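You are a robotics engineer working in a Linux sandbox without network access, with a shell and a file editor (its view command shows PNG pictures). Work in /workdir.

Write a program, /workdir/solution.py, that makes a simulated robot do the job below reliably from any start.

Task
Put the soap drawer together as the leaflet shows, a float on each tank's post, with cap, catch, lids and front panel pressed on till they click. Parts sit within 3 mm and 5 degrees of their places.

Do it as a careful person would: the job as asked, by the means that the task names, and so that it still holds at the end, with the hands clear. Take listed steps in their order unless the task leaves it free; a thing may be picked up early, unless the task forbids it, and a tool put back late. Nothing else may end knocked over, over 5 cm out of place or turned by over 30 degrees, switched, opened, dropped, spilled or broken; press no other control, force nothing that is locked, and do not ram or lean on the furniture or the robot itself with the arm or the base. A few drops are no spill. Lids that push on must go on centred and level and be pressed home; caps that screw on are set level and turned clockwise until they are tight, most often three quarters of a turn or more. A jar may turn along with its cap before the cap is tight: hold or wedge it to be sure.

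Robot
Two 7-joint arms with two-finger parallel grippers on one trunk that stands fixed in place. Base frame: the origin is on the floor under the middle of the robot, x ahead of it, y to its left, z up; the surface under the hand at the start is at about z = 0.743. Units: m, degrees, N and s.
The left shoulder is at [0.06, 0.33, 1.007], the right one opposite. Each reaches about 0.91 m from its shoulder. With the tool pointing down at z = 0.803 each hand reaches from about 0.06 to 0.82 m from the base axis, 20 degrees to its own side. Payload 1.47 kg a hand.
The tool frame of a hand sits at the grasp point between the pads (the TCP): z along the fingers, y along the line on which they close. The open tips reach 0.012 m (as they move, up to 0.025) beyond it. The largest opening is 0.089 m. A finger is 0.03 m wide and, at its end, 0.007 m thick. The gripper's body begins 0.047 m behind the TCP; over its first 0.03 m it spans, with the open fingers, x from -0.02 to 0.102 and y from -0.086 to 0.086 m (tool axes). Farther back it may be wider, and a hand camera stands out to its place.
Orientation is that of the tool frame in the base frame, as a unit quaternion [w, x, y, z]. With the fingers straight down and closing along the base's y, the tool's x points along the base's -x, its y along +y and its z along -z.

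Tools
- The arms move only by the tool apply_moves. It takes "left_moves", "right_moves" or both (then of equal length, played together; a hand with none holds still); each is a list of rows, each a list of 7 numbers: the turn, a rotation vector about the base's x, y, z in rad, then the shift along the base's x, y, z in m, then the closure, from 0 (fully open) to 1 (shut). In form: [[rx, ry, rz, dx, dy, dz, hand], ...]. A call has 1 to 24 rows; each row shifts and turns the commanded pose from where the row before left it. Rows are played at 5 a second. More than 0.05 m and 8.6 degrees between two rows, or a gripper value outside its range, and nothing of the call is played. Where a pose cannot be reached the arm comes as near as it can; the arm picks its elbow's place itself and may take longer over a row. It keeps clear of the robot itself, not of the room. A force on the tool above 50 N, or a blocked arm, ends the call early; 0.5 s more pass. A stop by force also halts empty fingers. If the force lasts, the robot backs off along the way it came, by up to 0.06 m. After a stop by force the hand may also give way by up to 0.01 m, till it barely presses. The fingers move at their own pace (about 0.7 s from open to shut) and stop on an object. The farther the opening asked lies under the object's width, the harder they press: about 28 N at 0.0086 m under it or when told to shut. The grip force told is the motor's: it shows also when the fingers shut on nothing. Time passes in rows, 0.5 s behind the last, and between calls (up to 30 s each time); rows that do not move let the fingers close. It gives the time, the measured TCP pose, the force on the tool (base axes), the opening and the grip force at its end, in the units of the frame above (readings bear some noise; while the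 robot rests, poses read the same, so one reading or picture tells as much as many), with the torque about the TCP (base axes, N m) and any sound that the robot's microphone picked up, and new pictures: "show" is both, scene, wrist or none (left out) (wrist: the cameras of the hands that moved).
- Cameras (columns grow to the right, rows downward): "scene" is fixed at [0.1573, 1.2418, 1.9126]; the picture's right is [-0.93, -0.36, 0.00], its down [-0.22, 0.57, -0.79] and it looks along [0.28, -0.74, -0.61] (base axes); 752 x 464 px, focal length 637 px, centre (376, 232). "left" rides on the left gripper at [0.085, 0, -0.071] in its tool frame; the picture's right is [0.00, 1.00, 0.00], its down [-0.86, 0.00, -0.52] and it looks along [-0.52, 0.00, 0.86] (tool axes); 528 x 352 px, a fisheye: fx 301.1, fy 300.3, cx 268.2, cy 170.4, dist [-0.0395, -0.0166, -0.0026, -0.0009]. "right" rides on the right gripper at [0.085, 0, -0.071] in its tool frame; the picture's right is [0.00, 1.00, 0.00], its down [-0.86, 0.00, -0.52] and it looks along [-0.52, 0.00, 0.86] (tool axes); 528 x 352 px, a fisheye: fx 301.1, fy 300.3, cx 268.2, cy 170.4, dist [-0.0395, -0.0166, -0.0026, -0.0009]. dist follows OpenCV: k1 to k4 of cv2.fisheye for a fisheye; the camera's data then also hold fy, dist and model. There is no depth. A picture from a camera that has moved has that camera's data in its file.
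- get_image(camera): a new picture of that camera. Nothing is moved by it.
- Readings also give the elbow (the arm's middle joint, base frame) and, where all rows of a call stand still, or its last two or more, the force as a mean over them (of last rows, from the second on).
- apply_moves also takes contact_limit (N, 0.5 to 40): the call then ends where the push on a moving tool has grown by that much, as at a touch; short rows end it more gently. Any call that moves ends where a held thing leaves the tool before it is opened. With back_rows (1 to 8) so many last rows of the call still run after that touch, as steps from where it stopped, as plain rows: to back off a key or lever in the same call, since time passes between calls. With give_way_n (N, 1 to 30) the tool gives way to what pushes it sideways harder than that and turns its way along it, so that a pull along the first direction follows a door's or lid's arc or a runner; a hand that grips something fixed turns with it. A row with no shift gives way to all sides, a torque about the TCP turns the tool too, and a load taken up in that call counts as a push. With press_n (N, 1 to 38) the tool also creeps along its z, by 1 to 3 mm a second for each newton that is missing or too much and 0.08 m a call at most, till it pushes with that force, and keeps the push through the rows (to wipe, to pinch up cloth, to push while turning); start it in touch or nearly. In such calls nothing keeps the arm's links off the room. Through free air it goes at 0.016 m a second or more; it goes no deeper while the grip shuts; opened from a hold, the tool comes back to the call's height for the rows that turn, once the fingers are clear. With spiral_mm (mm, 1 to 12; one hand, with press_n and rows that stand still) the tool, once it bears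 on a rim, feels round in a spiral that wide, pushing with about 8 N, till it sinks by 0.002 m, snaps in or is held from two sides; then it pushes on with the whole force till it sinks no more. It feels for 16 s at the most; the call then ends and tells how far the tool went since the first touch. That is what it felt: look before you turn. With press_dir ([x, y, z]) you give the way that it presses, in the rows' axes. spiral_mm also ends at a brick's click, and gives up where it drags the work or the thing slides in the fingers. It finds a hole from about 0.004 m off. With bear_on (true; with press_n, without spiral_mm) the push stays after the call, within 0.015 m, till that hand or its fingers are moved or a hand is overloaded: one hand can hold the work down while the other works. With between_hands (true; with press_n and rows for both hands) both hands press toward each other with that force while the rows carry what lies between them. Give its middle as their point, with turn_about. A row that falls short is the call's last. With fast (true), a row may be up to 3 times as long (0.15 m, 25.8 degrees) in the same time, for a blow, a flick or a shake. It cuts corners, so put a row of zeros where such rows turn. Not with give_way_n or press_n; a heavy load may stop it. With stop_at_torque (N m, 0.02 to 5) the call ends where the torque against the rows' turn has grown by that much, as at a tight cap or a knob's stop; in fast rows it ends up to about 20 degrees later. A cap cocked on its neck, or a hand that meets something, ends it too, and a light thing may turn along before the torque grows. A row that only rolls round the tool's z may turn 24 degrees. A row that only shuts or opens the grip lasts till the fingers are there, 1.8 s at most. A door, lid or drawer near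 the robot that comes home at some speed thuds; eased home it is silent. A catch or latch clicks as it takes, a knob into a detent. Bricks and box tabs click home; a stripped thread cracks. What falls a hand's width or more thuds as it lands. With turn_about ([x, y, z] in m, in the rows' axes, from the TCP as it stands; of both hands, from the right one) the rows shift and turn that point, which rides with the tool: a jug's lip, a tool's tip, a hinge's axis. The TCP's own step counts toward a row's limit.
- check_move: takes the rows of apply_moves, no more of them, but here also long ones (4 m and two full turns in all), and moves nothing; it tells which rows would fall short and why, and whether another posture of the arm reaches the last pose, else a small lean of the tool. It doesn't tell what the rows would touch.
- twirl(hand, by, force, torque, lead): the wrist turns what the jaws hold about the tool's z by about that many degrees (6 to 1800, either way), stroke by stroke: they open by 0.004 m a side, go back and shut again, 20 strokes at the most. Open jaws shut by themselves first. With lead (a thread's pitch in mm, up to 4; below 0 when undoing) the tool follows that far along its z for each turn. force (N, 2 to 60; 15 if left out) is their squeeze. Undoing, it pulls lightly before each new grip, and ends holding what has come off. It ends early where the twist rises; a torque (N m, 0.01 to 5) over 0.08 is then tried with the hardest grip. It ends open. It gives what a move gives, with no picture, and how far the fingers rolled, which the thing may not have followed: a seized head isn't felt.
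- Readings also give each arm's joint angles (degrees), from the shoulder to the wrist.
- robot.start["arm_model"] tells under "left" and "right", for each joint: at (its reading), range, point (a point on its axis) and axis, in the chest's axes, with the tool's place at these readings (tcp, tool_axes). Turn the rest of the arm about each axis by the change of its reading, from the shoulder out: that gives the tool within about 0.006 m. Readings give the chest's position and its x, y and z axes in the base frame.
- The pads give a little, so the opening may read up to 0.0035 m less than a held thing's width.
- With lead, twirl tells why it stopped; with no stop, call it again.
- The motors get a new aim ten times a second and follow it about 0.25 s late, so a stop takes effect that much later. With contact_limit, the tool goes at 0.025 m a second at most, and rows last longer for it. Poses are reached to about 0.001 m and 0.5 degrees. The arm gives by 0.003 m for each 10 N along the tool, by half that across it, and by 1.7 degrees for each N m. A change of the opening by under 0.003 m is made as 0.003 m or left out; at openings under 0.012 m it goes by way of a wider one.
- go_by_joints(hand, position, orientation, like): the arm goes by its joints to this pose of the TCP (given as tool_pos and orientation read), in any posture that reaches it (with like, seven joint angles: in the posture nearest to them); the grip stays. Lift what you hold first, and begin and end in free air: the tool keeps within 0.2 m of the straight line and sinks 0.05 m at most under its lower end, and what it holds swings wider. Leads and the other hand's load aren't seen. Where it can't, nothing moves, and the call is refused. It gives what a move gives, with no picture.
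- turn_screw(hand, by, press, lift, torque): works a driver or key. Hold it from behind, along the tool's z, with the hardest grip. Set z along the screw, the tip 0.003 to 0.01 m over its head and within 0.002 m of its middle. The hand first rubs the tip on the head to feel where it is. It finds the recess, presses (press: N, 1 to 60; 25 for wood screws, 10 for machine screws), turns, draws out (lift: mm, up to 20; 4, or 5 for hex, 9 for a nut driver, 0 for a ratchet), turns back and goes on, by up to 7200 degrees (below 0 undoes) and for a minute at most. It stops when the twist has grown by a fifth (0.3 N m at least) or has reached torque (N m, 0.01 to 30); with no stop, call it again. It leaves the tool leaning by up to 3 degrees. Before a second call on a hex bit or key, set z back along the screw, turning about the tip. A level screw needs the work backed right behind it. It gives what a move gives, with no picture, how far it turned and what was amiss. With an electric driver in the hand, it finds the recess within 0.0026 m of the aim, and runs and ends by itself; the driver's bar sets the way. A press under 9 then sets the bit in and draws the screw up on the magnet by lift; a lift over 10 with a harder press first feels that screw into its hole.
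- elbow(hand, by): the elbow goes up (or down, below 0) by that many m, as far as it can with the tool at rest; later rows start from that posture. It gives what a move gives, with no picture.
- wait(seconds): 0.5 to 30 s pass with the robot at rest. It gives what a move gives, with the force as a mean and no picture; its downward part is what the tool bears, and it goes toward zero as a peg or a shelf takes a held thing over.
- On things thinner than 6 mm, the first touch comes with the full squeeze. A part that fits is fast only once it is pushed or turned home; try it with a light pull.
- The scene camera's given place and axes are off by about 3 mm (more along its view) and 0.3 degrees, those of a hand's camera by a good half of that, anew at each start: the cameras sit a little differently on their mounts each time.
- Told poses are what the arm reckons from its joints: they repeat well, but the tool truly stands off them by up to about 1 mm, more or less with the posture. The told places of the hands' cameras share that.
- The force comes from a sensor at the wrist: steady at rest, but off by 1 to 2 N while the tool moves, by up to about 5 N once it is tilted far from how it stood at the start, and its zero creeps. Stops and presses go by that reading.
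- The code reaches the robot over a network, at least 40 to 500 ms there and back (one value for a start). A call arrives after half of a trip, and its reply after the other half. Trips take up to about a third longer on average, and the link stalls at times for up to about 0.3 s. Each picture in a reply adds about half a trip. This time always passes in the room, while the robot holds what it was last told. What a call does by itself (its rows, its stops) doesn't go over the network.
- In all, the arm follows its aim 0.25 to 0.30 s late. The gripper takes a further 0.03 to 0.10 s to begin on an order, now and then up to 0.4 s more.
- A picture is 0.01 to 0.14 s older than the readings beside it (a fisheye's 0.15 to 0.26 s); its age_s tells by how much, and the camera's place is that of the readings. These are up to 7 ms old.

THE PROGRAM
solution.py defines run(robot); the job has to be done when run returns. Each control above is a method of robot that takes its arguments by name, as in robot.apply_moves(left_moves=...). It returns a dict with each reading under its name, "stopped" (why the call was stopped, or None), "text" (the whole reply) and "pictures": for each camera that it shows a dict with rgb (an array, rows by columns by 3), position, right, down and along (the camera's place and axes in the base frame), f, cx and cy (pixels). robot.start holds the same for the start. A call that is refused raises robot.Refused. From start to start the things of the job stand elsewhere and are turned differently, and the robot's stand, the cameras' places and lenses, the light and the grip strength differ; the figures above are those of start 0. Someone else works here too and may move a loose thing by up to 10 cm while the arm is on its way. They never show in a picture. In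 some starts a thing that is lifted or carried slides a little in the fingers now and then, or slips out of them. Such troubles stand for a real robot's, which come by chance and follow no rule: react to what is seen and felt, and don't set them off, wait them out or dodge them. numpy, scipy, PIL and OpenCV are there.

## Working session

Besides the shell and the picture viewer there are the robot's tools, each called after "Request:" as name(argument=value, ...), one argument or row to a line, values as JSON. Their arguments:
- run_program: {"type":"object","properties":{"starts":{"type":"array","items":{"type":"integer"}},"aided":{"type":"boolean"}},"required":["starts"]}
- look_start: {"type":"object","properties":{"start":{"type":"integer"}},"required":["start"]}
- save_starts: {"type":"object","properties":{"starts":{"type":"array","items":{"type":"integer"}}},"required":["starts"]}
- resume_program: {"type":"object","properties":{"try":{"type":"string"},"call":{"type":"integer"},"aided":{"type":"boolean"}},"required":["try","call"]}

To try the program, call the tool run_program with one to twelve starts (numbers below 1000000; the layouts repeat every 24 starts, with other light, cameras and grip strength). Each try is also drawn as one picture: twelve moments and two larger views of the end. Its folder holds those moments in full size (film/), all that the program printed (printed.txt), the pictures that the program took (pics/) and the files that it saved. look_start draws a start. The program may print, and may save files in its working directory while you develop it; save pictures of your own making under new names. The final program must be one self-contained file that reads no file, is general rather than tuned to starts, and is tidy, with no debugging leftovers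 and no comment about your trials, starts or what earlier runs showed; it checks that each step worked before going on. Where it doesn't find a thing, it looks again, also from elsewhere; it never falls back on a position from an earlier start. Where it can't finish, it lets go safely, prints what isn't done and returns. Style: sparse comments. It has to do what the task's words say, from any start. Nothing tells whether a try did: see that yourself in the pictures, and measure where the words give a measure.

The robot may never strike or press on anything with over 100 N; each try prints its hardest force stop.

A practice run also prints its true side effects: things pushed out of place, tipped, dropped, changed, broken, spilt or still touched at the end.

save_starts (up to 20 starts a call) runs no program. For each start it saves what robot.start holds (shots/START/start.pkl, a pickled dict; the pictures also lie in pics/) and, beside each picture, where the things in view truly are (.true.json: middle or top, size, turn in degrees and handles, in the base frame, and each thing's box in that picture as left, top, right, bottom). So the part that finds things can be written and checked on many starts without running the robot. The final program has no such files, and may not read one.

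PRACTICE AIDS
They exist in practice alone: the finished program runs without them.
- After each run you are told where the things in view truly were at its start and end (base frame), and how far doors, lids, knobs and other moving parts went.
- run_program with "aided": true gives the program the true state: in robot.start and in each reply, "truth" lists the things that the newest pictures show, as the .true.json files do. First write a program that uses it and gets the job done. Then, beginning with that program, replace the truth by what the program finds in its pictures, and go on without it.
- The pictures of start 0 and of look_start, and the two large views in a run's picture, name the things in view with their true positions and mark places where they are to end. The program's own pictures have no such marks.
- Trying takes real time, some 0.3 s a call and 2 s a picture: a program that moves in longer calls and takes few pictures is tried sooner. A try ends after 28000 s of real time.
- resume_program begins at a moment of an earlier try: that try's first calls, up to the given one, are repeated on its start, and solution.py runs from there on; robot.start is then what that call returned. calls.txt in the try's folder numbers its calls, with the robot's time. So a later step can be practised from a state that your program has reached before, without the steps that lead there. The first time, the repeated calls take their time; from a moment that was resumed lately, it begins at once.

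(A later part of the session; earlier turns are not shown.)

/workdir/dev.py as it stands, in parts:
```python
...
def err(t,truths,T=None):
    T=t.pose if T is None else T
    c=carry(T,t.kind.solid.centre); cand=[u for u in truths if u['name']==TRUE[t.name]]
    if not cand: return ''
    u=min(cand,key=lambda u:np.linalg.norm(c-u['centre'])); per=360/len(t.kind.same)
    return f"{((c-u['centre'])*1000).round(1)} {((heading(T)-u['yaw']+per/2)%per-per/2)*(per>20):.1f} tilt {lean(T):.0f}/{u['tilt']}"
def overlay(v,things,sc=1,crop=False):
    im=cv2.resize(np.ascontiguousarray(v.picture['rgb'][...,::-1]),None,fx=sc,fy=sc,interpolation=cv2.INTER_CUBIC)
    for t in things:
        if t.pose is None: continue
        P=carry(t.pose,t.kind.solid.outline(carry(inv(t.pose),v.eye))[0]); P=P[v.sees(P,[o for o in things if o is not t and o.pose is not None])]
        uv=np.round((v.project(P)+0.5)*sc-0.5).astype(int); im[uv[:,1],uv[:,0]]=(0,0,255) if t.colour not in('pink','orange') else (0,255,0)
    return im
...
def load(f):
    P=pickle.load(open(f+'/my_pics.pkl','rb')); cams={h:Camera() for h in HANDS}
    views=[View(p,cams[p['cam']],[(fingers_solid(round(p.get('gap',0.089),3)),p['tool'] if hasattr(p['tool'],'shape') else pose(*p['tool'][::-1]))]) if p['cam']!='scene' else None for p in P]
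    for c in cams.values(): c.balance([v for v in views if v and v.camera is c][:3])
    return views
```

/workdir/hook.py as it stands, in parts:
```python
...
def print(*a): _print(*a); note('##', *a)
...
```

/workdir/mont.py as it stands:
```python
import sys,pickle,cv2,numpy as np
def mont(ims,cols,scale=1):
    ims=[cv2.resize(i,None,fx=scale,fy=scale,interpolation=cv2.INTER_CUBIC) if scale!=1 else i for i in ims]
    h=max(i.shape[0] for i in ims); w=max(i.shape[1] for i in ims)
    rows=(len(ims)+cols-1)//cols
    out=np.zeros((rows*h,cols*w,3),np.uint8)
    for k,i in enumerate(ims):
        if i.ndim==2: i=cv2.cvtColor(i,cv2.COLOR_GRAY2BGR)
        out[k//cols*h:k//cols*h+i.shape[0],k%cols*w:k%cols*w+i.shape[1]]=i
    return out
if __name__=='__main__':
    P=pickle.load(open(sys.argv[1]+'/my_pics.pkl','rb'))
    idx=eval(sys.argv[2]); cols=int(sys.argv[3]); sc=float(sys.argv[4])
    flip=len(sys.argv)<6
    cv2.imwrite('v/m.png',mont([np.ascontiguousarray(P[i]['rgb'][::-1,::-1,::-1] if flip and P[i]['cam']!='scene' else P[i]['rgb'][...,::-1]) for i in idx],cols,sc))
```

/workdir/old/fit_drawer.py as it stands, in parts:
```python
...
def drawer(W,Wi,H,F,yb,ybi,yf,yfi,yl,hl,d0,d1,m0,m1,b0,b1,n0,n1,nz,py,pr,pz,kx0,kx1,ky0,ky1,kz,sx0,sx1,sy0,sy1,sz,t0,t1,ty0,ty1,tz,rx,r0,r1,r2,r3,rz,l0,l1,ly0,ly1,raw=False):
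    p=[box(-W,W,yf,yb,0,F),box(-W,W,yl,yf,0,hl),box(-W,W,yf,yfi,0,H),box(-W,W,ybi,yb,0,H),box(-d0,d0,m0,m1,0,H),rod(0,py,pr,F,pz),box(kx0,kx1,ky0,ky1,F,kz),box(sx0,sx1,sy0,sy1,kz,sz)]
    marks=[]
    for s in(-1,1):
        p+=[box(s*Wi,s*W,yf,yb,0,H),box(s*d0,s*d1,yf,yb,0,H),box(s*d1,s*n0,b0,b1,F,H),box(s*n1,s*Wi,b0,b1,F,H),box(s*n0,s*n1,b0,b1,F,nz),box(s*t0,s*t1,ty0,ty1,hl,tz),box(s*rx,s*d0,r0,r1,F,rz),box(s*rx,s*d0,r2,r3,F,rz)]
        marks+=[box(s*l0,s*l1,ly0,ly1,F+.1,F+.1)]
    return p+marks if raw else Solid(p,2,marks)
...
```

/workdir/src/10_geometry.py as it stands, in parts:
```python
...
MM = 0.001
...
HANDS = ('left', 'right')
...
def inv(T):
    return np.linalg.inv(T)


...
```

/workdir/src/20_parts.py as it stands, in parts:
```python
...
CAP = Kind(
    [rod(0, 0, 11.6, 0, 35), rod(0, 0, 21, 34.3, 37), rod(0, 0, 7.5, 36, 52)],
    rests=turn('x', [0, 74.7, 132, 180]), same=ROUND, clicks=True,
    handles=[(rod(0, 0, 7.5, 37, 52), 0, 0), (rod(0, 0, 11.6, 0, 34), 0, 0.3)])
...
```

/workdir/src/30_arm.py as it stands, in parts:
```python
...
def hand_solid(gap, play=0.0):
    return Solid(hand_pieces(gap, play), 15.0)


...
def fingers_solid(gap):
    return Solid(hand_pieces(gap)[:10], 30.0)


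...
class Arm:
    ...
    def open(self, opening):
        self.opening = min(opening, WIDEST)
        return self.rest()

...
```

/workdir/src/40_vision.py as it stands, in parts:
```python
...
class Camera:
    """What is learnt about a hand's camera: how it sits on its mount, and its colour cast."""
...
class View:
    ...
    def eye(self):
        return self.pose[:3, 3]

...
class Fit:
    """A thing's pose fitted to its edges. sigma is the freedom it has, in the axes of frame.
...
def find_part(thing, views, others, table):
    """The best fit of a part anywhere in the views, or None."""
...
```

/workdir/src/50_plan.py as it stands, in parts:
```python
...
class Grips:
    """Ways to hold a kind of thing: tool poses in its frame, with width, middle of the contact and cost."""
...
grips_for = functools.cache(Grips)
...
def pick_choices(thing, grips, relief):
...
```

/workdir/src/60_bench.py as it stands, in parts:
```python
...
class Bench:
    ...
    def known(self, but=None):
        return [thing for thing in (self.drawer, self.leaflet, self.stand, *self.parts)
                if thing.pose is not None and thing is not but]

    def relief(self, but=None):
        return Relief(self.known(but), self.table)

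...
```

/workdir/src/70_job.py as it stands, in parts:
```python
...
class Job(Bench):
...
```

View /workdir/runs/008_start3/film.png

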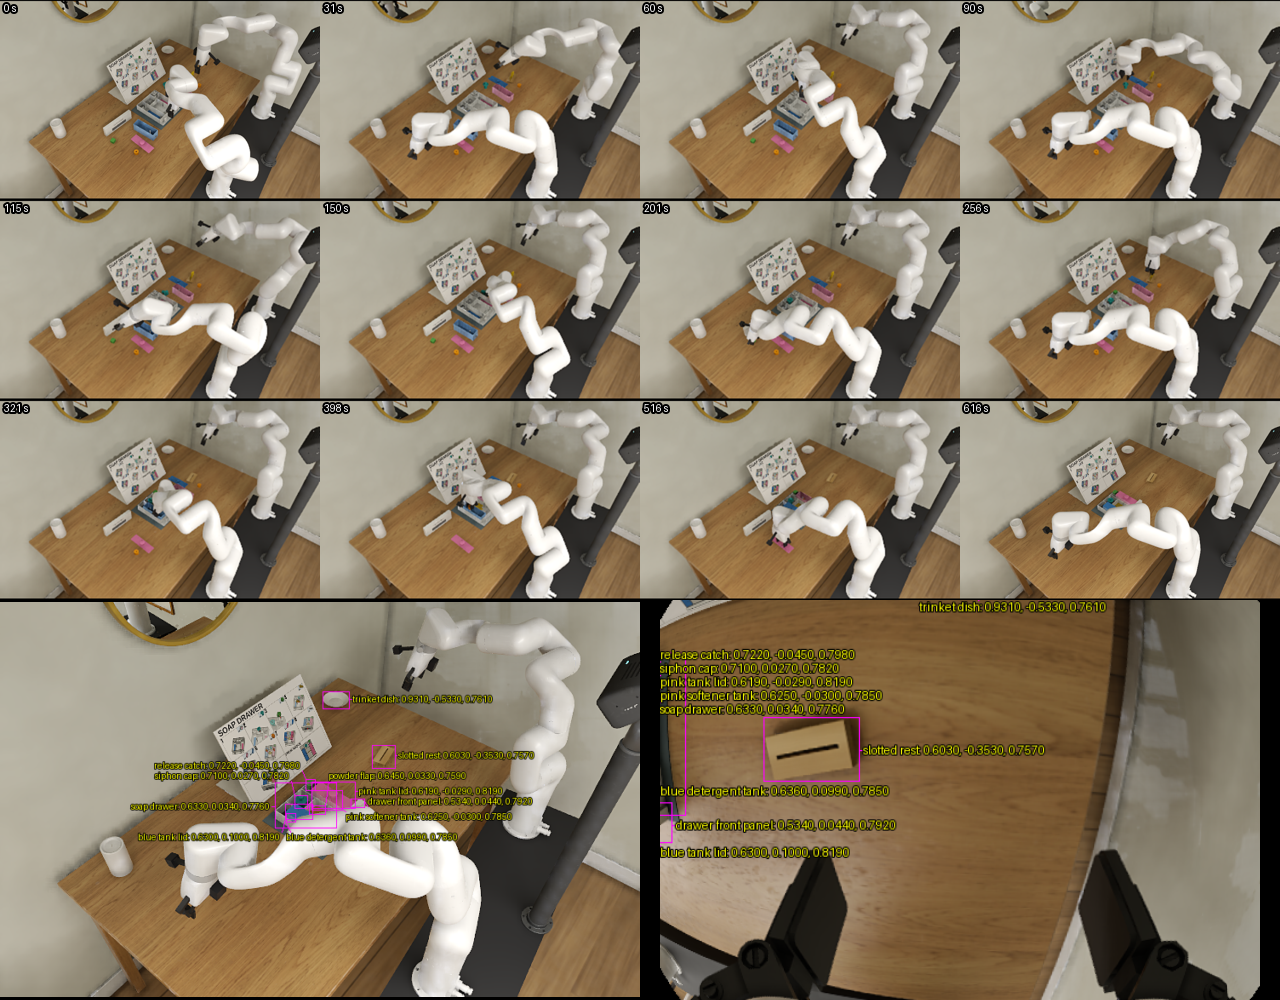

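```bash
cd /workdir && cat > lg.sh <<'E'
#!/bin/bash
sed -E "s/\"(left|right) joints allow a turn about the tool's z of\": \[[^]]*\],? ?//; s/ t: [0-9.]+\|.*//; s/'stopped in row.*//; s/stopped in row [0-9]+ \((left|right) hand\): //; s/the force on the tool changed by as much as was asked[^{]*/TOUCH /" $1 | grep -v -E '>  \{\}$' | cut -c1-200
E
chmod +x lg.sh; ./lg.sh runs/008_start3/log.txt | awk '$1>=112 && $1<=200'; echo; ./lg.sh runs/008_start4/log.txt | grep -v photo
```

```text
112   263 photo 22 right j [23, 48, 16, 62, -13, 71, -46]
112   263 load powder flap 1 0.77 20.01 0.92 37.51 74 [1.0 0.2 1.2] [-0.0 -0.4 -0.1 -0.0 -0.1 -0.1] [-3.2 -0.3 0.6 -0.2 2.2 -0.2]
112   263 load powder flap 1 0.92 37.72 0.93 38.78 89 [1.2 0.2 1.5] [-0.0 -0.0 -0.0 -0.0 0.1 0.0] [0.2 0.0 -0.3 -0.0 0.1 -0.0]
112   263 base drawer 0.57 126 [-2.4 -1.6 -0.0] 0.73
116   269    > TOUCH {
116   269 down [0.1 0.1 38.7] [-0.3 0.0 0.3] 6.00
117   271 press 8 [0.9 -0.5 29.8] [2.0 -0.2 0.0] 6.00
118   273 ease [0.5 -0.4 29.0] [1.8 0.1 0.5] 6.00
122   281 photo 23 right j [26, 50, 16, 52, -14, 81, -45]
122   281 verify 0.29 103 [0.6 -0.0 -0.5] 2.19
122   281 plan blue tank 1.59 left True False 7.61 49.00
125   293 photo 24 left j [7, 34, 2, 82, 0, 71, 7]
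125   293 pick blue tank 0.90 170 0.78 0.21
135   312 photo 25 left j [-7, 25, 35, 105, -23, 48, -147]
135   312 load blue tank 1 0.91 95.34 0.92 99.56 147 [0.2 0.1 0.2] [-0.4 0.2 1.4 -0.0 3.0 0.0] [-0.6 0.3 1.7 -0.0 3.1 0.0]
135   312 base drawer 0.96 123 [-3.8 0.8 0.1] 0.08
140   321 down [-0.2 -0.4 -0.3] [1.8 0.6 1.0] 48.80
141   323 ease [-0.2 -0.4 0.0] [1.9 0.2 -0.6] 48.80
145   328 photo 26 left j [-10, 19, 37, 113, -22, 43, -147]
145   328 verify 0.92 127 [-1.9 0.4 0.1] 0.89
145   328 plan pink tank 0.73 right True False 0.13 49.00
148   339 photo 27 right j [13, 22, 4, 102, -2, 56, 27]
148   339 pick pink tank 0.95 155 0.63 0.16
157   353 photo 28 right j [23, 42, 6, 71, -5, 66, 36]
157   353 load pink tank 1 0.94 114.12 0.94 113.74 111 [0.1 0.1 0.2] [0.1 -0.6 0.8 -0.2 0.2 -0.1] [0.0 -0.6 1.0 -0.3 0.2 -0.1]
157   353 base drawer 0.95 61 [-1.4 -0.3 -0.2] 0.36
162   362 down [-0.1 0.5 -0.2] [0.1 0.1 -0.7] 49.20
163   364 ease [-0.1 0.5 -0.5] [-0.8 0.0 1.3] 49.20
167   369 photo 29 right j [23, 41, 6, 71, -4, 68, 35]
167   369 verify 0.95 133 [-0.0 0.2 0.7] 1.21
167   369 plan float of the blue tank 1.32 left True False 0.09 28.00
170   379 photo 30 left j [-16, 15, 9, 120, -3, 46, 0]
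170   379 pick float of the blue tank 0.88 68 0.67 0.01
179   394 photo 31 left j [21, 42, 0, 77, 0, 61, 105]
179   394 load float of the blue tank 1 0.85 21.59 0.88 22.15 39 [0.6 0.2 0.6] [-0.4 0.5 -0.4 -0.0 0.3 -0.1] [-0.4 0.6 -0.4 0.2 0.8 0.1]
179   394 base drawer 0.99 153 [1.3 -0.7 0.1] 0.21
179   394 base blue tank 0.97 68 [-0.4 -0.0 -0.1] 0.10
184   402 down [-0.0 0.3 13.0] [0.6 -0.1 0.5] 28.00
185   404 ease [0.2 0.0 12.2] [0.3 0.1 0.4] 28.00
189   410 photo 32 left j [20, 40, 2, 76, -1, 64, 105]
189   410 verify 0.69 25 [-0.1 0.2 -0.3] 0.07
189   410 plan float of the pink tank 1.32 right True False 0.07 28.00
192   419 photo 33 right j [3, 7, -1, 129, 0, 44, 43]
192   419 pick float of the pink tank 0.91 68 0.45 0.01

 24    67 plan siphon cap 1.24 right True False 0.10 15.00
 27    81 pick siphon cap 0.97 71 0.84 0.02
 38   100 ## something has moved
 38   100 plan siphon cap 1.25 right True False 0.10 15.00
 40   106 pick siphon cap 0.97 71 0.28 0.01
 51   124 ## something has moved
 51   124 plan siphon cap 1.25 right True False 0.10 15.00
 53   128 pick siphon cap 0.97 71 0.28 0.02
 61   140 ## the fingers missed the siphon cap
 61   140 plan siphon cap 1.24 right True False 0.10 15.00
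 63   144 pick siphon cap 0.00 72 3.28 0.01
 63   144 ## the siphon cap has moved
 67   153 plan siphon cap 1.43 right True False 7.40 15.00
 69   158 pick siphon cap 0.97 72 0.62 0.01
 78   172 load siphon cap 1 0.74 17.53 0.72 18.47 27 [1.0 0.3 1.1] [-0.5 0.1 -0.4 -0.1 0.8 -0.3] [-0.7 -0.1 -0.5 -0.0 1.1 -4.2]
 78   172 base drawer 0.96 135 [-0.3 -0.1 0.1] 0.04
 83   179 down [0.0 0.1 0.2] [0.6 0.3 1.3] 15.90
 84   181 press 8 [0.1 0.2 0.0] [-1.8 -1.4 8.1] 15.90
 85   184 press 20 [0.5 0.5 -0.3] [-7.5 -3.1 19.8] 15.90
 86   187    >  {'heard': 'snap'}
 86   187 press 36 [0.3 0.1 -1.6] [-18.7 -8.1 36.6] 15.90
 87   188 ease [-0.0 0.0 -1.6] [0.7 0.3 0.8] 15.90
 91   193 verify 0.96 72 [1.1 0.4 -0.4] 1.11
105   231 plan release catch 3.77 left True False 29.92 26.00
107   238 pick release catch 0.49 77 0.45 1.06
107   238 ## the release catch has moved
118   256 plan release catch 3.77 left True False 29.92 26.00
122   267 pick release catch 0.51 76 0.50 2.56
122   267 ## the release catch has moved
133   285 plan release catch 3.77 left True False 29.92 26.00
137   296 pick release catch 0.52 77 0.31 0.91
137   296 ## the release catch has moved
163   356 plan release catch 3.77 left True False 29.92 26.00
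165   365 pick release catch 0.52 76 0.65 0.65
165   365 ## the release catch has moved
191   428 plan release catch 5.56 left True True 15.02 24.00
193   435 pick release catch 0.93 77 0.70 0.57
202   449 load release catch 1 0.87 17.26 0.88 19.36 37 [0.5 0.2 0.7] [-0.9 0.0 -0.4 0.0 1.0 0.0] [-1.0 0.1 -0.3 -0.0 1.8 0.0]
205   457 load release catch 2 0.95 54.21 0.95 55.87 101 [0.2 0.2 0.1] [-0.6 0.1 0.9 -0.0 -0.3 0.0] [-0.8 0.1 0.9 -0.3 0.1 -0.1]
217   480 load release catch 1 0.94 16.09 0.93 16.60 44 [0.5 0.2 0.8] [-0.3 0.4 -0.6 -0.1 -0.8 0.1] [0.2 0.4 -1.2 -0.1 -1.2 0.2]
217   480 base drawer 0.87 211 [0.5 0.4 0.3] 0.12
222   485    > TOUCH {
222   485 down [0.0 0.0 11.9] [0.4 -0.3 0.0] 24.00
223   488 press 8 [1.2 0.3 11.9] [-2.0 -1.4 7.6] 24.00
224   505    >  {'the right tool went since the first touch': [0.001, -0.0042, 0.0]}
224   505 spiral [2.7 -3.8 12.3] [0.8 0.5 7.0] 24.00
225   508 press 20 [2.9 -3.7 12.2] [-4.1 -0.7 19.1] 24.00
226   524    >  {'the right tool went since the first touch': [0.0022, -0.0013, -0.0001]}
226   524 spiral [5.0 -5.2 11.6] [0.1 2.0 6.3] 24.00
227   527 press 36 [9.3 -7.0 7.2] [-9.0 -2.6 33.6] 25.20
228   528 ease [5.6 -8.2 7.3] [3.5 -0.6 3.1] 25.20
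232   535 verify 0.58 56 [2.6 -0.7 -5.6] 0.92
232   535 plan powder flap 0.87 right True False 14.89 6.00
235   544 pick powder flap 0.84 94 3.08 2.60
244   558 load powder flap 1 0.88 35.95 0.96 45.04 93 [2.3 0.1 3.3] [0.1 -0.1 -0.0 0.1 0.2 0.2] [-1.1 -0.1 -2.4 0.1 0.1 0.3]
244   558 load powder flap 1 0.96 45.24 0.86 39.74 94 [1.5 0.1 2.2] [0.0 -0.1 -0.1 -0.1 0.1 -0.0] [3.2 -0.1 -4.7 -0.1 -4.0 -0.0]
244   558 base drawer 0.97 97 [0.6 -0.1 -0.4] 0.05
249   566    > TOUCH {
249   566 down [0.1 -0.0 2.3] [0.2 -0.5 0.4] 6.00
250   568 press 8 [0.2 0.1 2.3] [-2.9 -1.8 8.1] 6.00
251   570 ease [-0.0 -0.0 2.4] [0.7 1.7 0.0] 6.00
255   575 verify 0.78 92 [-1.1 0.2 -0.3] 0.26
255   575 plan blue tank 0.73 left True False 0.16 49.00
258   585 pick blue tank 0.89 153 0.95 0.11
267   597 load blue tank 1 0.94 111.69 0.94 111.27 110 [0.1 0.1 0.2] [-0.2 0.2 0.3 0.0 0.4 -0.1] [-0.3 0.2 0.3 0.0 0.4 -0.1]
267   597 base drawer 0.91 93 [-0.1 -0.2 0.2] 0.06
272   605 down [0.2 0.1 -0.1] [-1.0 -0.1 0.4] 49.20
273   606 ease [0.2 0.1 -0.1] [-0.8 0.0 0.0] 49.20
277   610 verify 0.93 129 [1.0 -0.1 -0.2] 0.39
277   610 plan pink tank 0.73 right True False 0.15 49.00
280   618 pick pink tank 0.96 154 0.75 0.03
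289   629 load pink tank 1 0.95 113.11 0.95 112.76 106 [0.1 0.1 0.2] [0.2 -0.0 0.5 -0.2 0.0 -0.1] [0.1 -0.0 0.6 -0.3 0.1 -0.1]
289   629 base drawer 0.84 55 [0.2 -0.6 -0.1] 0.06
294   637 down [0.3 0.1 0.1] [-0.2 -0.3 0.3] 49.20
295   638 ease [0.3 0.1 -0.0] [0.0 -0.6 0.4] 49.20
299   643 verify 0.95 133 [-0.4 0.3 0.1] 0.99
299   643 plan float of the blue tank 1.32 left True False 0.11 28.00
302   651 pick float of the blue tank 0.89 67 0.34 0.00
311   664 load float of the blue tank 1 0.85 22.36 0.83 21.69 37 [0.6 0.2 0.6] [0.2 0.2 -0.1 -0.0 0.2 0.0] [0.6 0.3 -0.5 -0.8 0.5 -3.0]
311   664 base drawer 0.95 56 [0.4 0.6 0.0] 0.13
311   664 base blue tank 0.88 69 [0.5 0.5 -0.1] 0.17
316   671 down [0.5 0.4 13.3] [0.3 -0.1 0.2] 27.60
317   672 ease [0.5 0.2 12.6] [0.3 -0.2 0.2] 27.60
321   677 verify 0.78 33 [0.7 -0.0 2.4] 0.46
321   677 plan float of the pink tank 1.33 right True False 0.12 28.00
324   685 pick float of the pink tank 0.70 67 0.94 0.01
333   698 load float of the pink tank 1 0.92 23.49 0.93 24.16 33 [0.5 0.2 0.6] [-0.1 0.4 -0.3 -0.0 0.0 -0.0] [0.4 0.4 -0.9 -0.2 0.2 4.4]
333   698 base drawer 0.92 148 [-0.3 0.1 -0.1] 0.06
333   698 base pink tank 0.96 71 [0.1 -0.2 0.1] 0.07
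338   704 down [-1.0 0.3 12.2] [-0.1 -0.8 -0.1] 27.20
339   706 ease [-1.1 0.3 10.3] [0.4 -0.6 -0.4] 27.20
343   711 verify 0.75 28 [-0.2 0.0 1.8] 0.30
343   711 plan blue lid 2.76 right True False 0.09 31.00
345   718 pick blue lid 0.69 135 1.46 0.09
354   732 load blue lid 1 0.65 42.22 0.80 52.49 120 [0.2 0.2 0.2] [-0.8 0.2 -0.4 -0.3 0.9 -0.6] [-1.6 0.2 -0.3 -0.2 1.4 0.1]
357   741 load blue lid 2 0.75 84.51 0.77 99.72 222 [0.2 0.2 0.2] [1.0 0.3 0.0 0.2 -0.5 -0.1] [1.4 0.3 -0.0 0.2 -0.8 0.1]
359   749 base drawer 0.97 149 [0.3 -1.2 -0.1] 0.06
359   749 base blue tank 0.87 24 [0.2 -0.3 -0.0] 0.10
364   754    > TOUCH {
364   754 down [-0.1 0.7 1.8] [0.3 -0.9 1.0] 32.00
365   757 press 8 [0.6 1.0 1.4] [-2.1 -1.5 7.4] 32.00
366   760    >  {'heard': 'snap'}
366   760 press 20 [0.7 1.0 0.1] [-9.2 -6.0 20.9] 32.00
367   762 press 36 [1.1 1.3 -0.1] [-15.9 -10.7 35.7] 32.00
368   764 ease [-0.0 0.5 0.5] [0.5 0.6 0.5] 32.00
372   768 verify 0.82 135 [-0.6 0.3 -0.2] 0.52
372   768 plan pink lid 3.00 left True False 14.98 31.00
375   779 pick pink lid 0.99 181 1.29 0.11
385   796 load pink lid 1 0.95 53.02 0.97 51.79 114 [0.2 0.2 0.2] [-1.0 0.3 -0.3 -0.1 -0.2 -1.0] [-1.2 0.2 -0.2 -0.1 -0.1 -0.9]
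385   796 base drawer 0.91 136 [0.8 1.7 0.2] 0.04
385   796 base pink tank 0.85 24 [-0.2 0.8 0.0] 0.03
390   802    > TOUCH {
390   802 down [0.2 0.1 0.9] [0.0 -0.3 0.8] 32.00
391   804 press 8 [0.7 -0.5 0.8] [-0.7 0.1 7.2] 32.00
392   807 press 20 [1.1 -1.6 0.5] [-4.7 4.0 19.4] 32.00
393   810    >  {'heard': 'snap'}
393   810 press 36 [1.1 -1.6 -0.9] [-10.6 9.6 35.7] 32.00
394   811 ease [0.8 -0.9 -0.6] [0.7 -1.3 2.9] 32.00
398   816 verify 0.90 181 [-0.1 -0.2 -0.7] 0.46
398   816 plan front panel 0.73 left True False 7.49 20.40
401   824 pick front panel 0.95 112 0.71 0.04
410   838 load front panel 1 0.94 32.45 0.96 33.39 70 [7.9 0.1 1.2] [-0.2 0.4 -1.1 0.1 0.6 0.1] [-0.6 0.5 -1.7 0.0 0.3 0.1]
412   843 load front panel 2 0.69 41.72 0.70 36.90 198 [2.1 0.1 0.4] [-0.1 -0.1 -0.4 -0.1 -0.1 0.0] [-11.8 -0.1 0.9 -0.2 -0.4 0.1]
413   847 base drawer 0.94 33 [0.2 -0.8 -0.1] 0.27
418   854    > TOUCH {
418   854 down [0.7 -0.3 2.6] [-0.2 -0.3 0.7] 20.80
419   857 press 8 [0.9 -0.1 2.3] [-1.3 0.0 7.6] 20.80
420   859    >  {'heard': 'snap'}
420   859 press 20 [0.7 -0.9 1.5] [-8.4 5.9 19.6] 20.80
421   862 press 36 [0.9 -1.1 1.3] [-13.7 11.7 35.0] 20.80
422   863 ease [0.6 -0.1 1.2] [1.7 -2.1 -1.7] 20.80
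426   868 verify 0.98 112 [0.1 1.7 3.5] 1.58
427   872 cpu 48.10
```

```bash
cd /workdir && ./lg.sh runs/008_start10/log.txt | awk '$1>=22'
```

```text
 23    67 photo 9 left j [27, 14, -11, 106, 3, 59, 134]
 23    67 plan siphon cap 1.90 right True False 22.42 15.00
 26    82 photo 10 right j [-11, 51, 34, 71, -4, 61, -82]
 26    82 pick siphon cap 0.97 70 0.30 0.01
 30    89    > TOUCH {
 31    90 ## the fingers met something at the siphon cap
 31    90 plan siphon cap 1.90 right True False 22.42 15.00
 33    93 photo 11 right j [-11, 38, 29, 93, 2, 39, -56]
 33    93 pick siphon cap 0.97 68 1.21 0.03
 37   101    > TOUCH {
 38   102 ## the fingers met something at the siphon cap
 38   102 plan siphon cap 1.90 right True False 22.42 15.00
 40   107 photo 12 right j [36, 35, -14, 94, -15, 38, 61]
 40   107 pick siphon cap 0.97 71 2.20 0.03
 48   119 ## the fingers missed the siphon cap
 48   119 plan siphon cap 1.90 right True False 22.42 15.00
 50   122 photo 13 right j [42, 47, -20, 73, -9, 59, 87]
 50   122 pick siphon cap 0.97 66 4.86 0.02
 50   122 ## the siphon cap has moved
 52   126 photo 14 right j [19, 40, -6, 81, 15, 52, 67]
 55   137 photo 15 left j [29, 49, 1, 71, 18, 40, 48]
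 55   137 plan siphon cap 1.90 right True False 22.42 15.00
 58   148 photo 16 right j [34, 48, -10, 68, -17, 63, 92]
 58   148 pick siphon cap 0.96 70 0.86 0.00
 66   164    > the held thing left the tool; the commanded pose is now th {
 66   164 ## the siphon cap slipped out of the fingers
 69   171 photo 17 left j [-14, -16, 0, 129, 17, 31, -26]
 72   175 photo 18 right j [-6, -19, 0, 132, 6, 29, -9]
 74   178 photo 19 left j [21, -13, 0, 126, -23, 34, 35]
 78   186 photo 20 right j [26, -7, 3, 118, -28, 38, 46]
 80   191 photo 21 right j [46, 38, 5, 93, -55, 37, 136]
 83   200 photo 22 left j [-2, 16, 13, 124, 31, 29, 44]
 86   210 photo 23 right j [24, 46, 15, 78, 13, 45, 39]
 86   210 ## there is no way to take the siphon cap to its place
 87   215 cpu 18.39
```

```bash
cd /workdir; ls runs/008_start4 runs/008_start4/film; sed -n '53,63p' runs/008_start4/calls.txt | cut -c1-400; python3 - <<'E'
import pickle,numpy as np
for r,idx in (('008_start4',range(10,28)),('008_start10',range(10,18))):
    P,c=pickle.load(open(f'runs/{r}/rec.pkl','rb'))
    for i in idx:
        p=P[i]; t=[u for u in p['truth'] or [] if u['name']=='siphon cap']
        print(i,p['call'],p['cam'],t and (t[0]['centre'],t[0]['tilt']), p['poses'].get('siphon cap',np.eye(4))[:3,3].round(4))
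print(t)
E
```

```text
runs/008_start4:
calls.txt
film
film.png
log.txt
pics
printed.txt
rec.pkl
solution.py

runs/008_start4/film:
00_0s.png
01_39s.png
02_75s.png
03_100s.png
04_144s.png
05_202s.png
06_285s.png
07_405s.png
08_560s.png
09_657s.png
10_774s.png
11_872s.png
53 128.5 s apply_moves
54 129.9 s apply_moves
55 131.6 s apply_moves
56 133.2 s apply_moves
57 135.3 s apply_moves
58 136.1 s apply_moves
59 137.4 s apply_moves
60 138.6 s apply_moves
61 139.7 s apply_moves
62 142.2 s apply_moves
63 143.9 s apply_moves
10 27 right ([0.739, -0.266, 0.769], 0) [ 0.7379 -0.266   0.7441]
11 30 left ([0.739, -0.266, 0.769], 0) [ 0.7387 -0.2661  0.7441]
12 32 right ([0.739, -0.266, 0.769], 0) [ 0.7387 -0.2661  0.7441]
13 34 left ([0.739, -0.266, 0.769], 0) [ 0.7387 -0.2661  0.7441]
14 38 right ([0.739, -0.266, 0.769], 0) [ 0.7387 -0.2661  0.7441]
15 40 right ([0.739, -0.266, 0.769], 0) [ 0.7387 -0.2661  0.7441]
16 43 left ([0.739, -0.266, 0.769], 0) [ 0.739  -0.2662  0.744 ]
17 45 right ([0.739, -0.266, 0.769], 0) [ 0.739  -0.2662  0.744 ]
18 47 left ([0.739, -0.266, 0.769], 0) [ 0.739  -0.2662  0.744 ]
19 51 right ([0.739, -0.266, 0.769], 0) [ 0.739  -0.2662  0.744 ]
20 53 right ([0.739, -0.266, 0.769], 0) [ 0.739  -0.2662  0.744 ]
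21 63 right ([0.758, -0.318, 0.769], 0) [ 0.7387 -0.2663  0.744 ]
22 65 right ([0.758, -0.318, 0.769], 0) [ 0.757  -0.3181  0.7443]
23 67 right ([0.758, -0.318, 0.769], 0) [ 0.757  -0.3181  0.7443]
24 69 right ([0.758, -0.318, 0.769], 0) [ 0.7564 -0.3179  0.7434]
25 78 right ([0.686, -0.08, 0.822], 0) [ 0.6854 -0.0803  0.7955]
26 91 right ([0.686, -0.08, 0.776], 0) [ 0.6851 -0.0805  0.7517]
27 94 left ([0.686, -0.08, 0.776], 0) [ 0.6851 -0.0805  0.7517]
10 26 right ([0.706, -0.108, 0.758], 0) [ 0.7054 -0.1076  0.7322]
11 33 right ([0.706, -0.106, 0.758], 0) [ 0.7057 -0.1077  0.7321]
12 40 right ([0.707, -0.105, 0.758], 0) [ 0.7055 -0.1065  0.732 ]
13 50 right ([0.711, -0.104, 0.758], 0) [ 0.7059 -0.1043  0.732 ]
14 52 right ([0.711, -0.104, 0.758], 0) [ 0.7107 -0.1035  0.7321]
15 55 left ([0.711, -0.104, 0.758], 0) [ 0.7107 -0.1035  0.7321]
16 58 right ([0.711, -0.104, 0.758], 0) [ 0.7108 -0.104   0.7331]
17 69 left ([0.607, 0.155, 0.757], 75) [0. 0. 0.]
[{'name': 'siphon cap', 'centre': [0.607, 0.155, 0.757], 'size': [0.042, 0.042, 0.052], 'yaw': 174.0, 'tilt': 75, 'foot_top_z': [0.726, 0.787]}]
```

```bash
cd /workdir && cat >> dev.py <<'E'
def rec(run):
    f=glob.glob(f'/workdir/runs/{run}*/rec.pkl')[0]
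    P,C=pickle.load(open(f,'rb')); cams={h:Camera() for h in HANDS}
    for h in HANDS: cams[h].mount,cams[h].white=C[h]
    return [View(p,cams[p['cam']],[(fingers_solid(round(p['gap'],3)),p['tool']),(hand_solid(round(p['other'][0],3)),p['other'][1])]) for p in P]
class _R: start={}
def world_at(v):
    b=Job(_R); p=v.picture; b.table=p['table']; b.by={t.name:t for t in [b.drawer,b.leaflet,b.stand]+b.parts}
    for n,T in p['poses'].items(): b.by[n].pose=T
    for n in p['mounted']: b.by[n].mounted=True
    if p['load']:
        b.load,b.holder=b.by[p['load'][0]],p['load'][1]; b.grip=Grips.__new__(Grips); b.grip.__dict__.update(p['load'][2])
    return b
def sheet(views,out,sc=1,cols=2,ov=True):
    ims=[]
    for v in views:
        im=overlay(v,world_at(v).known() if ov else [],sc); cv2.putText(im,str(v.picture['call']),(5,20),0,0.6,(0,255,255),2); ims.append(im)
    while len(ims)%cols: ims.append(0*ims[0])
    cv2.imwrite(out,np.vstack([np.hstack(ims[i:i+cols]) for i in range(0,len(ims),cols)]))
E
python3 - <<'E'
from dev import *
V=rec('008_start4')
vs=[v for v in V if v.picture['call'] in (107,217,232,244)]
for v in vs:
    b=world_at(v); print(v.picture['call'],[(t.name,err(t,v.picture['truth'])) for t in (b.drawer,b.parts[1],b.parts[2])])
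sheet(vs,'v/a.png',1.5)
E
```

```text
107 [('drawer', '[-0.8 -0.2  1.5] 0.2 tilt 0/0'), ('release catch', '[-0.3 -0.2  1.3] -0.5 tilt 0/0'), ('powder flap', '[ 0.4 -1.   1.5] -0.4 tilt 1/3')]
217 [('drawer', '[-0.8 -0.2  1.5] 0.2 tilt 0/0'), ('release catch', '[-0.3  1.   0.1] 0.1 tilt 0/180'), ('powder flap', '[ 0.4 -1.   1.5] -0.4 tilt 1/3')]
232 [('drawer', '[-0.3  0.2  1.8] 0.3 tilt 0/0'), ('release catch', '[-0.9 13.3 -8. ] -1.7 tilt 0/140'), ('powder flap', '[ 0.4 -1.   1.5] -0.4 tilt 1/3')]
244 [('drawer', '[-0.3  0.2  1.8] 0.3 tilt 0/0'), ('release catch', '[-0.9 13.3 -8. ] -1.7 tilt 0/140'), ('powder flap', '[-0.2  1.   1. ] -0.4 tilt 1/1')]
```

View /workdir/v/a.png

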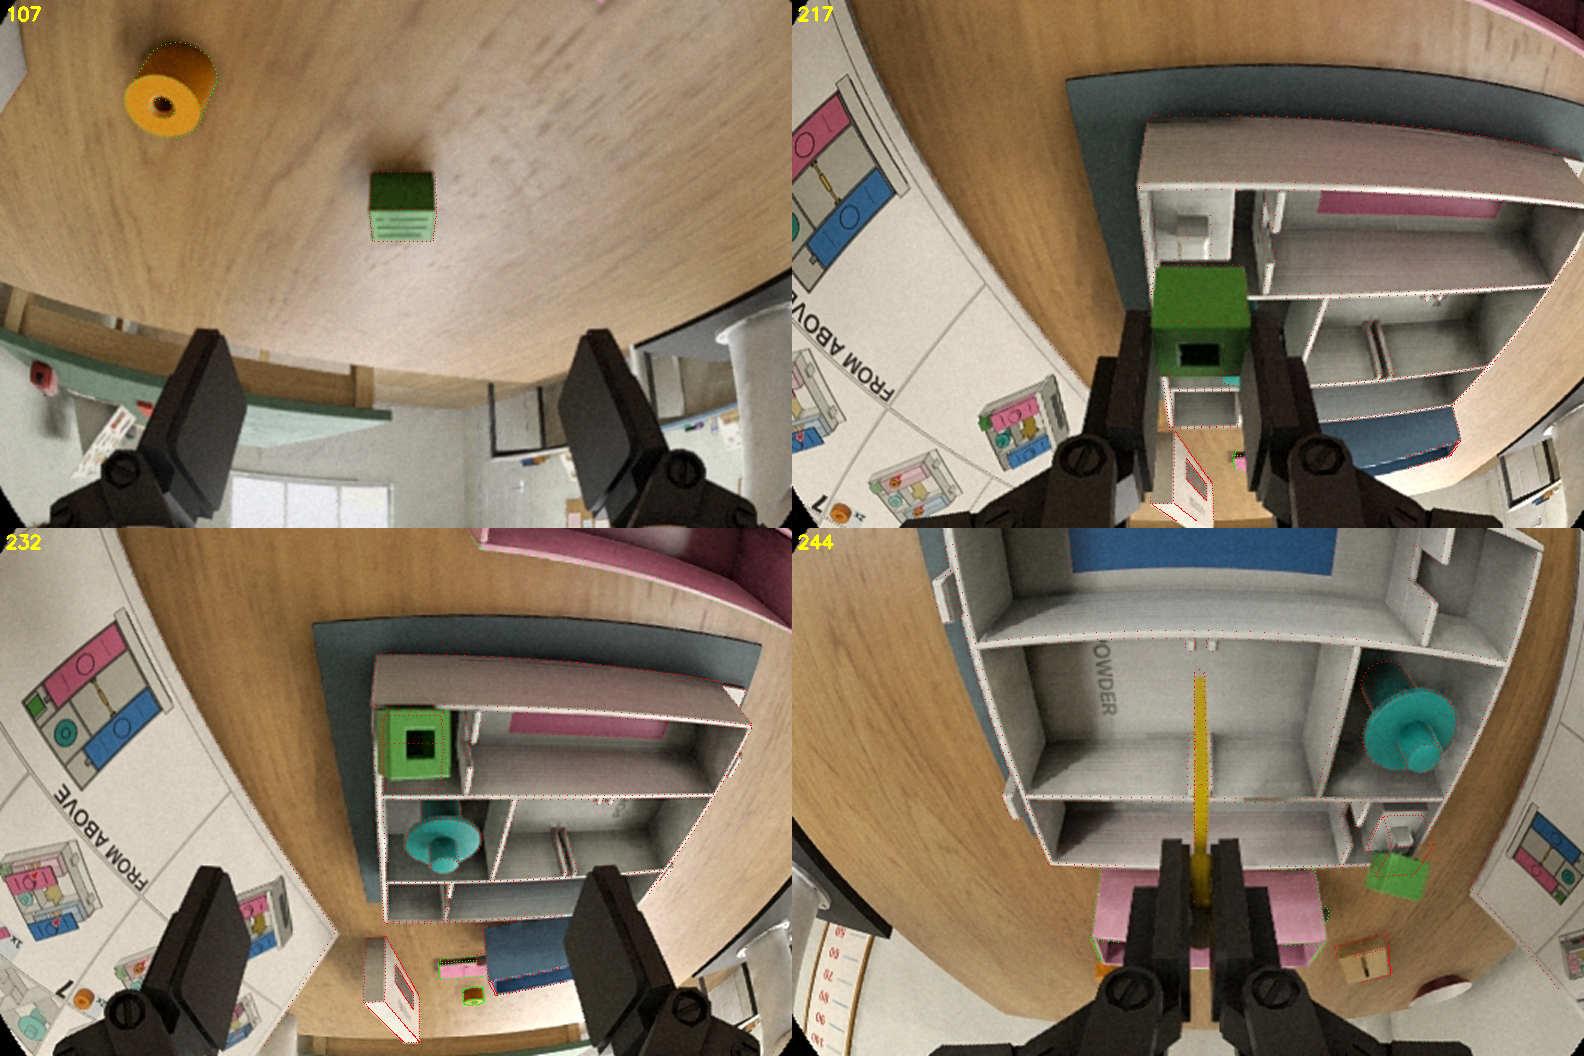

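```bash
cd /workdir && python3 - <<'E'
from dev import *
V=rec('008_start10')
sheet([V[i] for i in (10,21,22,23)],'v/a.png',1.2)
b=world_at(V[23]); t=b.parts[0]; print(err(t,V[23].picture['truth']), (inv(b.drawer.pose)@t.pose).round(3))
g=grips_for(CAP); R=b.relief(t); c=pick_choices(t,g,R); print(np.isfinite(c.best).sum(), len(g.cost))
t.pose=None; f=find_part(t,V[21:24],b.known(),b.table); t.pose=f.pose; print(f.match,f.sigma,err(t,V[23].picture['truth']))
c=pick_choices(t,g,R); print(np.isfinite(c.best).sum(), c.best.min())
V=rec('008_start4'); v=V[10]; b=world_at(v)
for t in [b.drawer]+b.parts:
    if t.pose is not None:
        fit = Fit(t, t.pose, [v], b.known(), np.array([1.5 * MM] * 3 + [0.02] * 3), (3, 2)); print(t.name,fit.seen,round(fit.match,2),err(t,v.picture['truth']))
E
```

```text
[-1.6  1.1  0.2] 0.0 tilt 75/75 [[ 0.398 -0.916 -0.047  0.016]
 [ 0.212  0.142 -0.967  0.038]
 [ 0.893  0.375  0.251  0.015]
 [ 0.     0.     0.     1.   ]]
0 1602
0.7590713934702424 [0.05 0.05 0.05 1.   1.   1.  ] [-1.4  1.3  0.2] -0.0 tilt 76/75
0 inf
drawer 215 0.96 [-0.6 -0.1  1.4] 0.3 tilt 0/0
siphon cap 71 0.97 [-1.1 -0.   1.1] 0.0 tilt 0/0
release catch 26 0.84 [-0.7  1.1  0.9] 0.9 tilt 0/0
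powder flap 83 0.33 [-0.9 -0.8  4.8] -1.4 tilt 6/3
blue tank 105 0.84 [-0.3  1.   1.9] -0.2 tilt 0/0
pink tank 170 0.95 [-1.5 -0.4  2.3] 0.2 tilt 0/0
float of the blue tank 0 0.0 [-0.1  0.1  1.3] -0.0 tilt 0/0
float of the pink tank 0 0.0 [-1.8  0.4  1.4] 0.0 tilt 180/0
blue lid 150 0.93 [-2.   0.4  1.7] -0.3 tilt 0/0
pink lid 10 0.65 [-0.2  1.   1.2] -0.4 tilt 0/0
front panel 0 0.0 [-0.6 -0.3  1.3] -0.4 tilt 0/0
```

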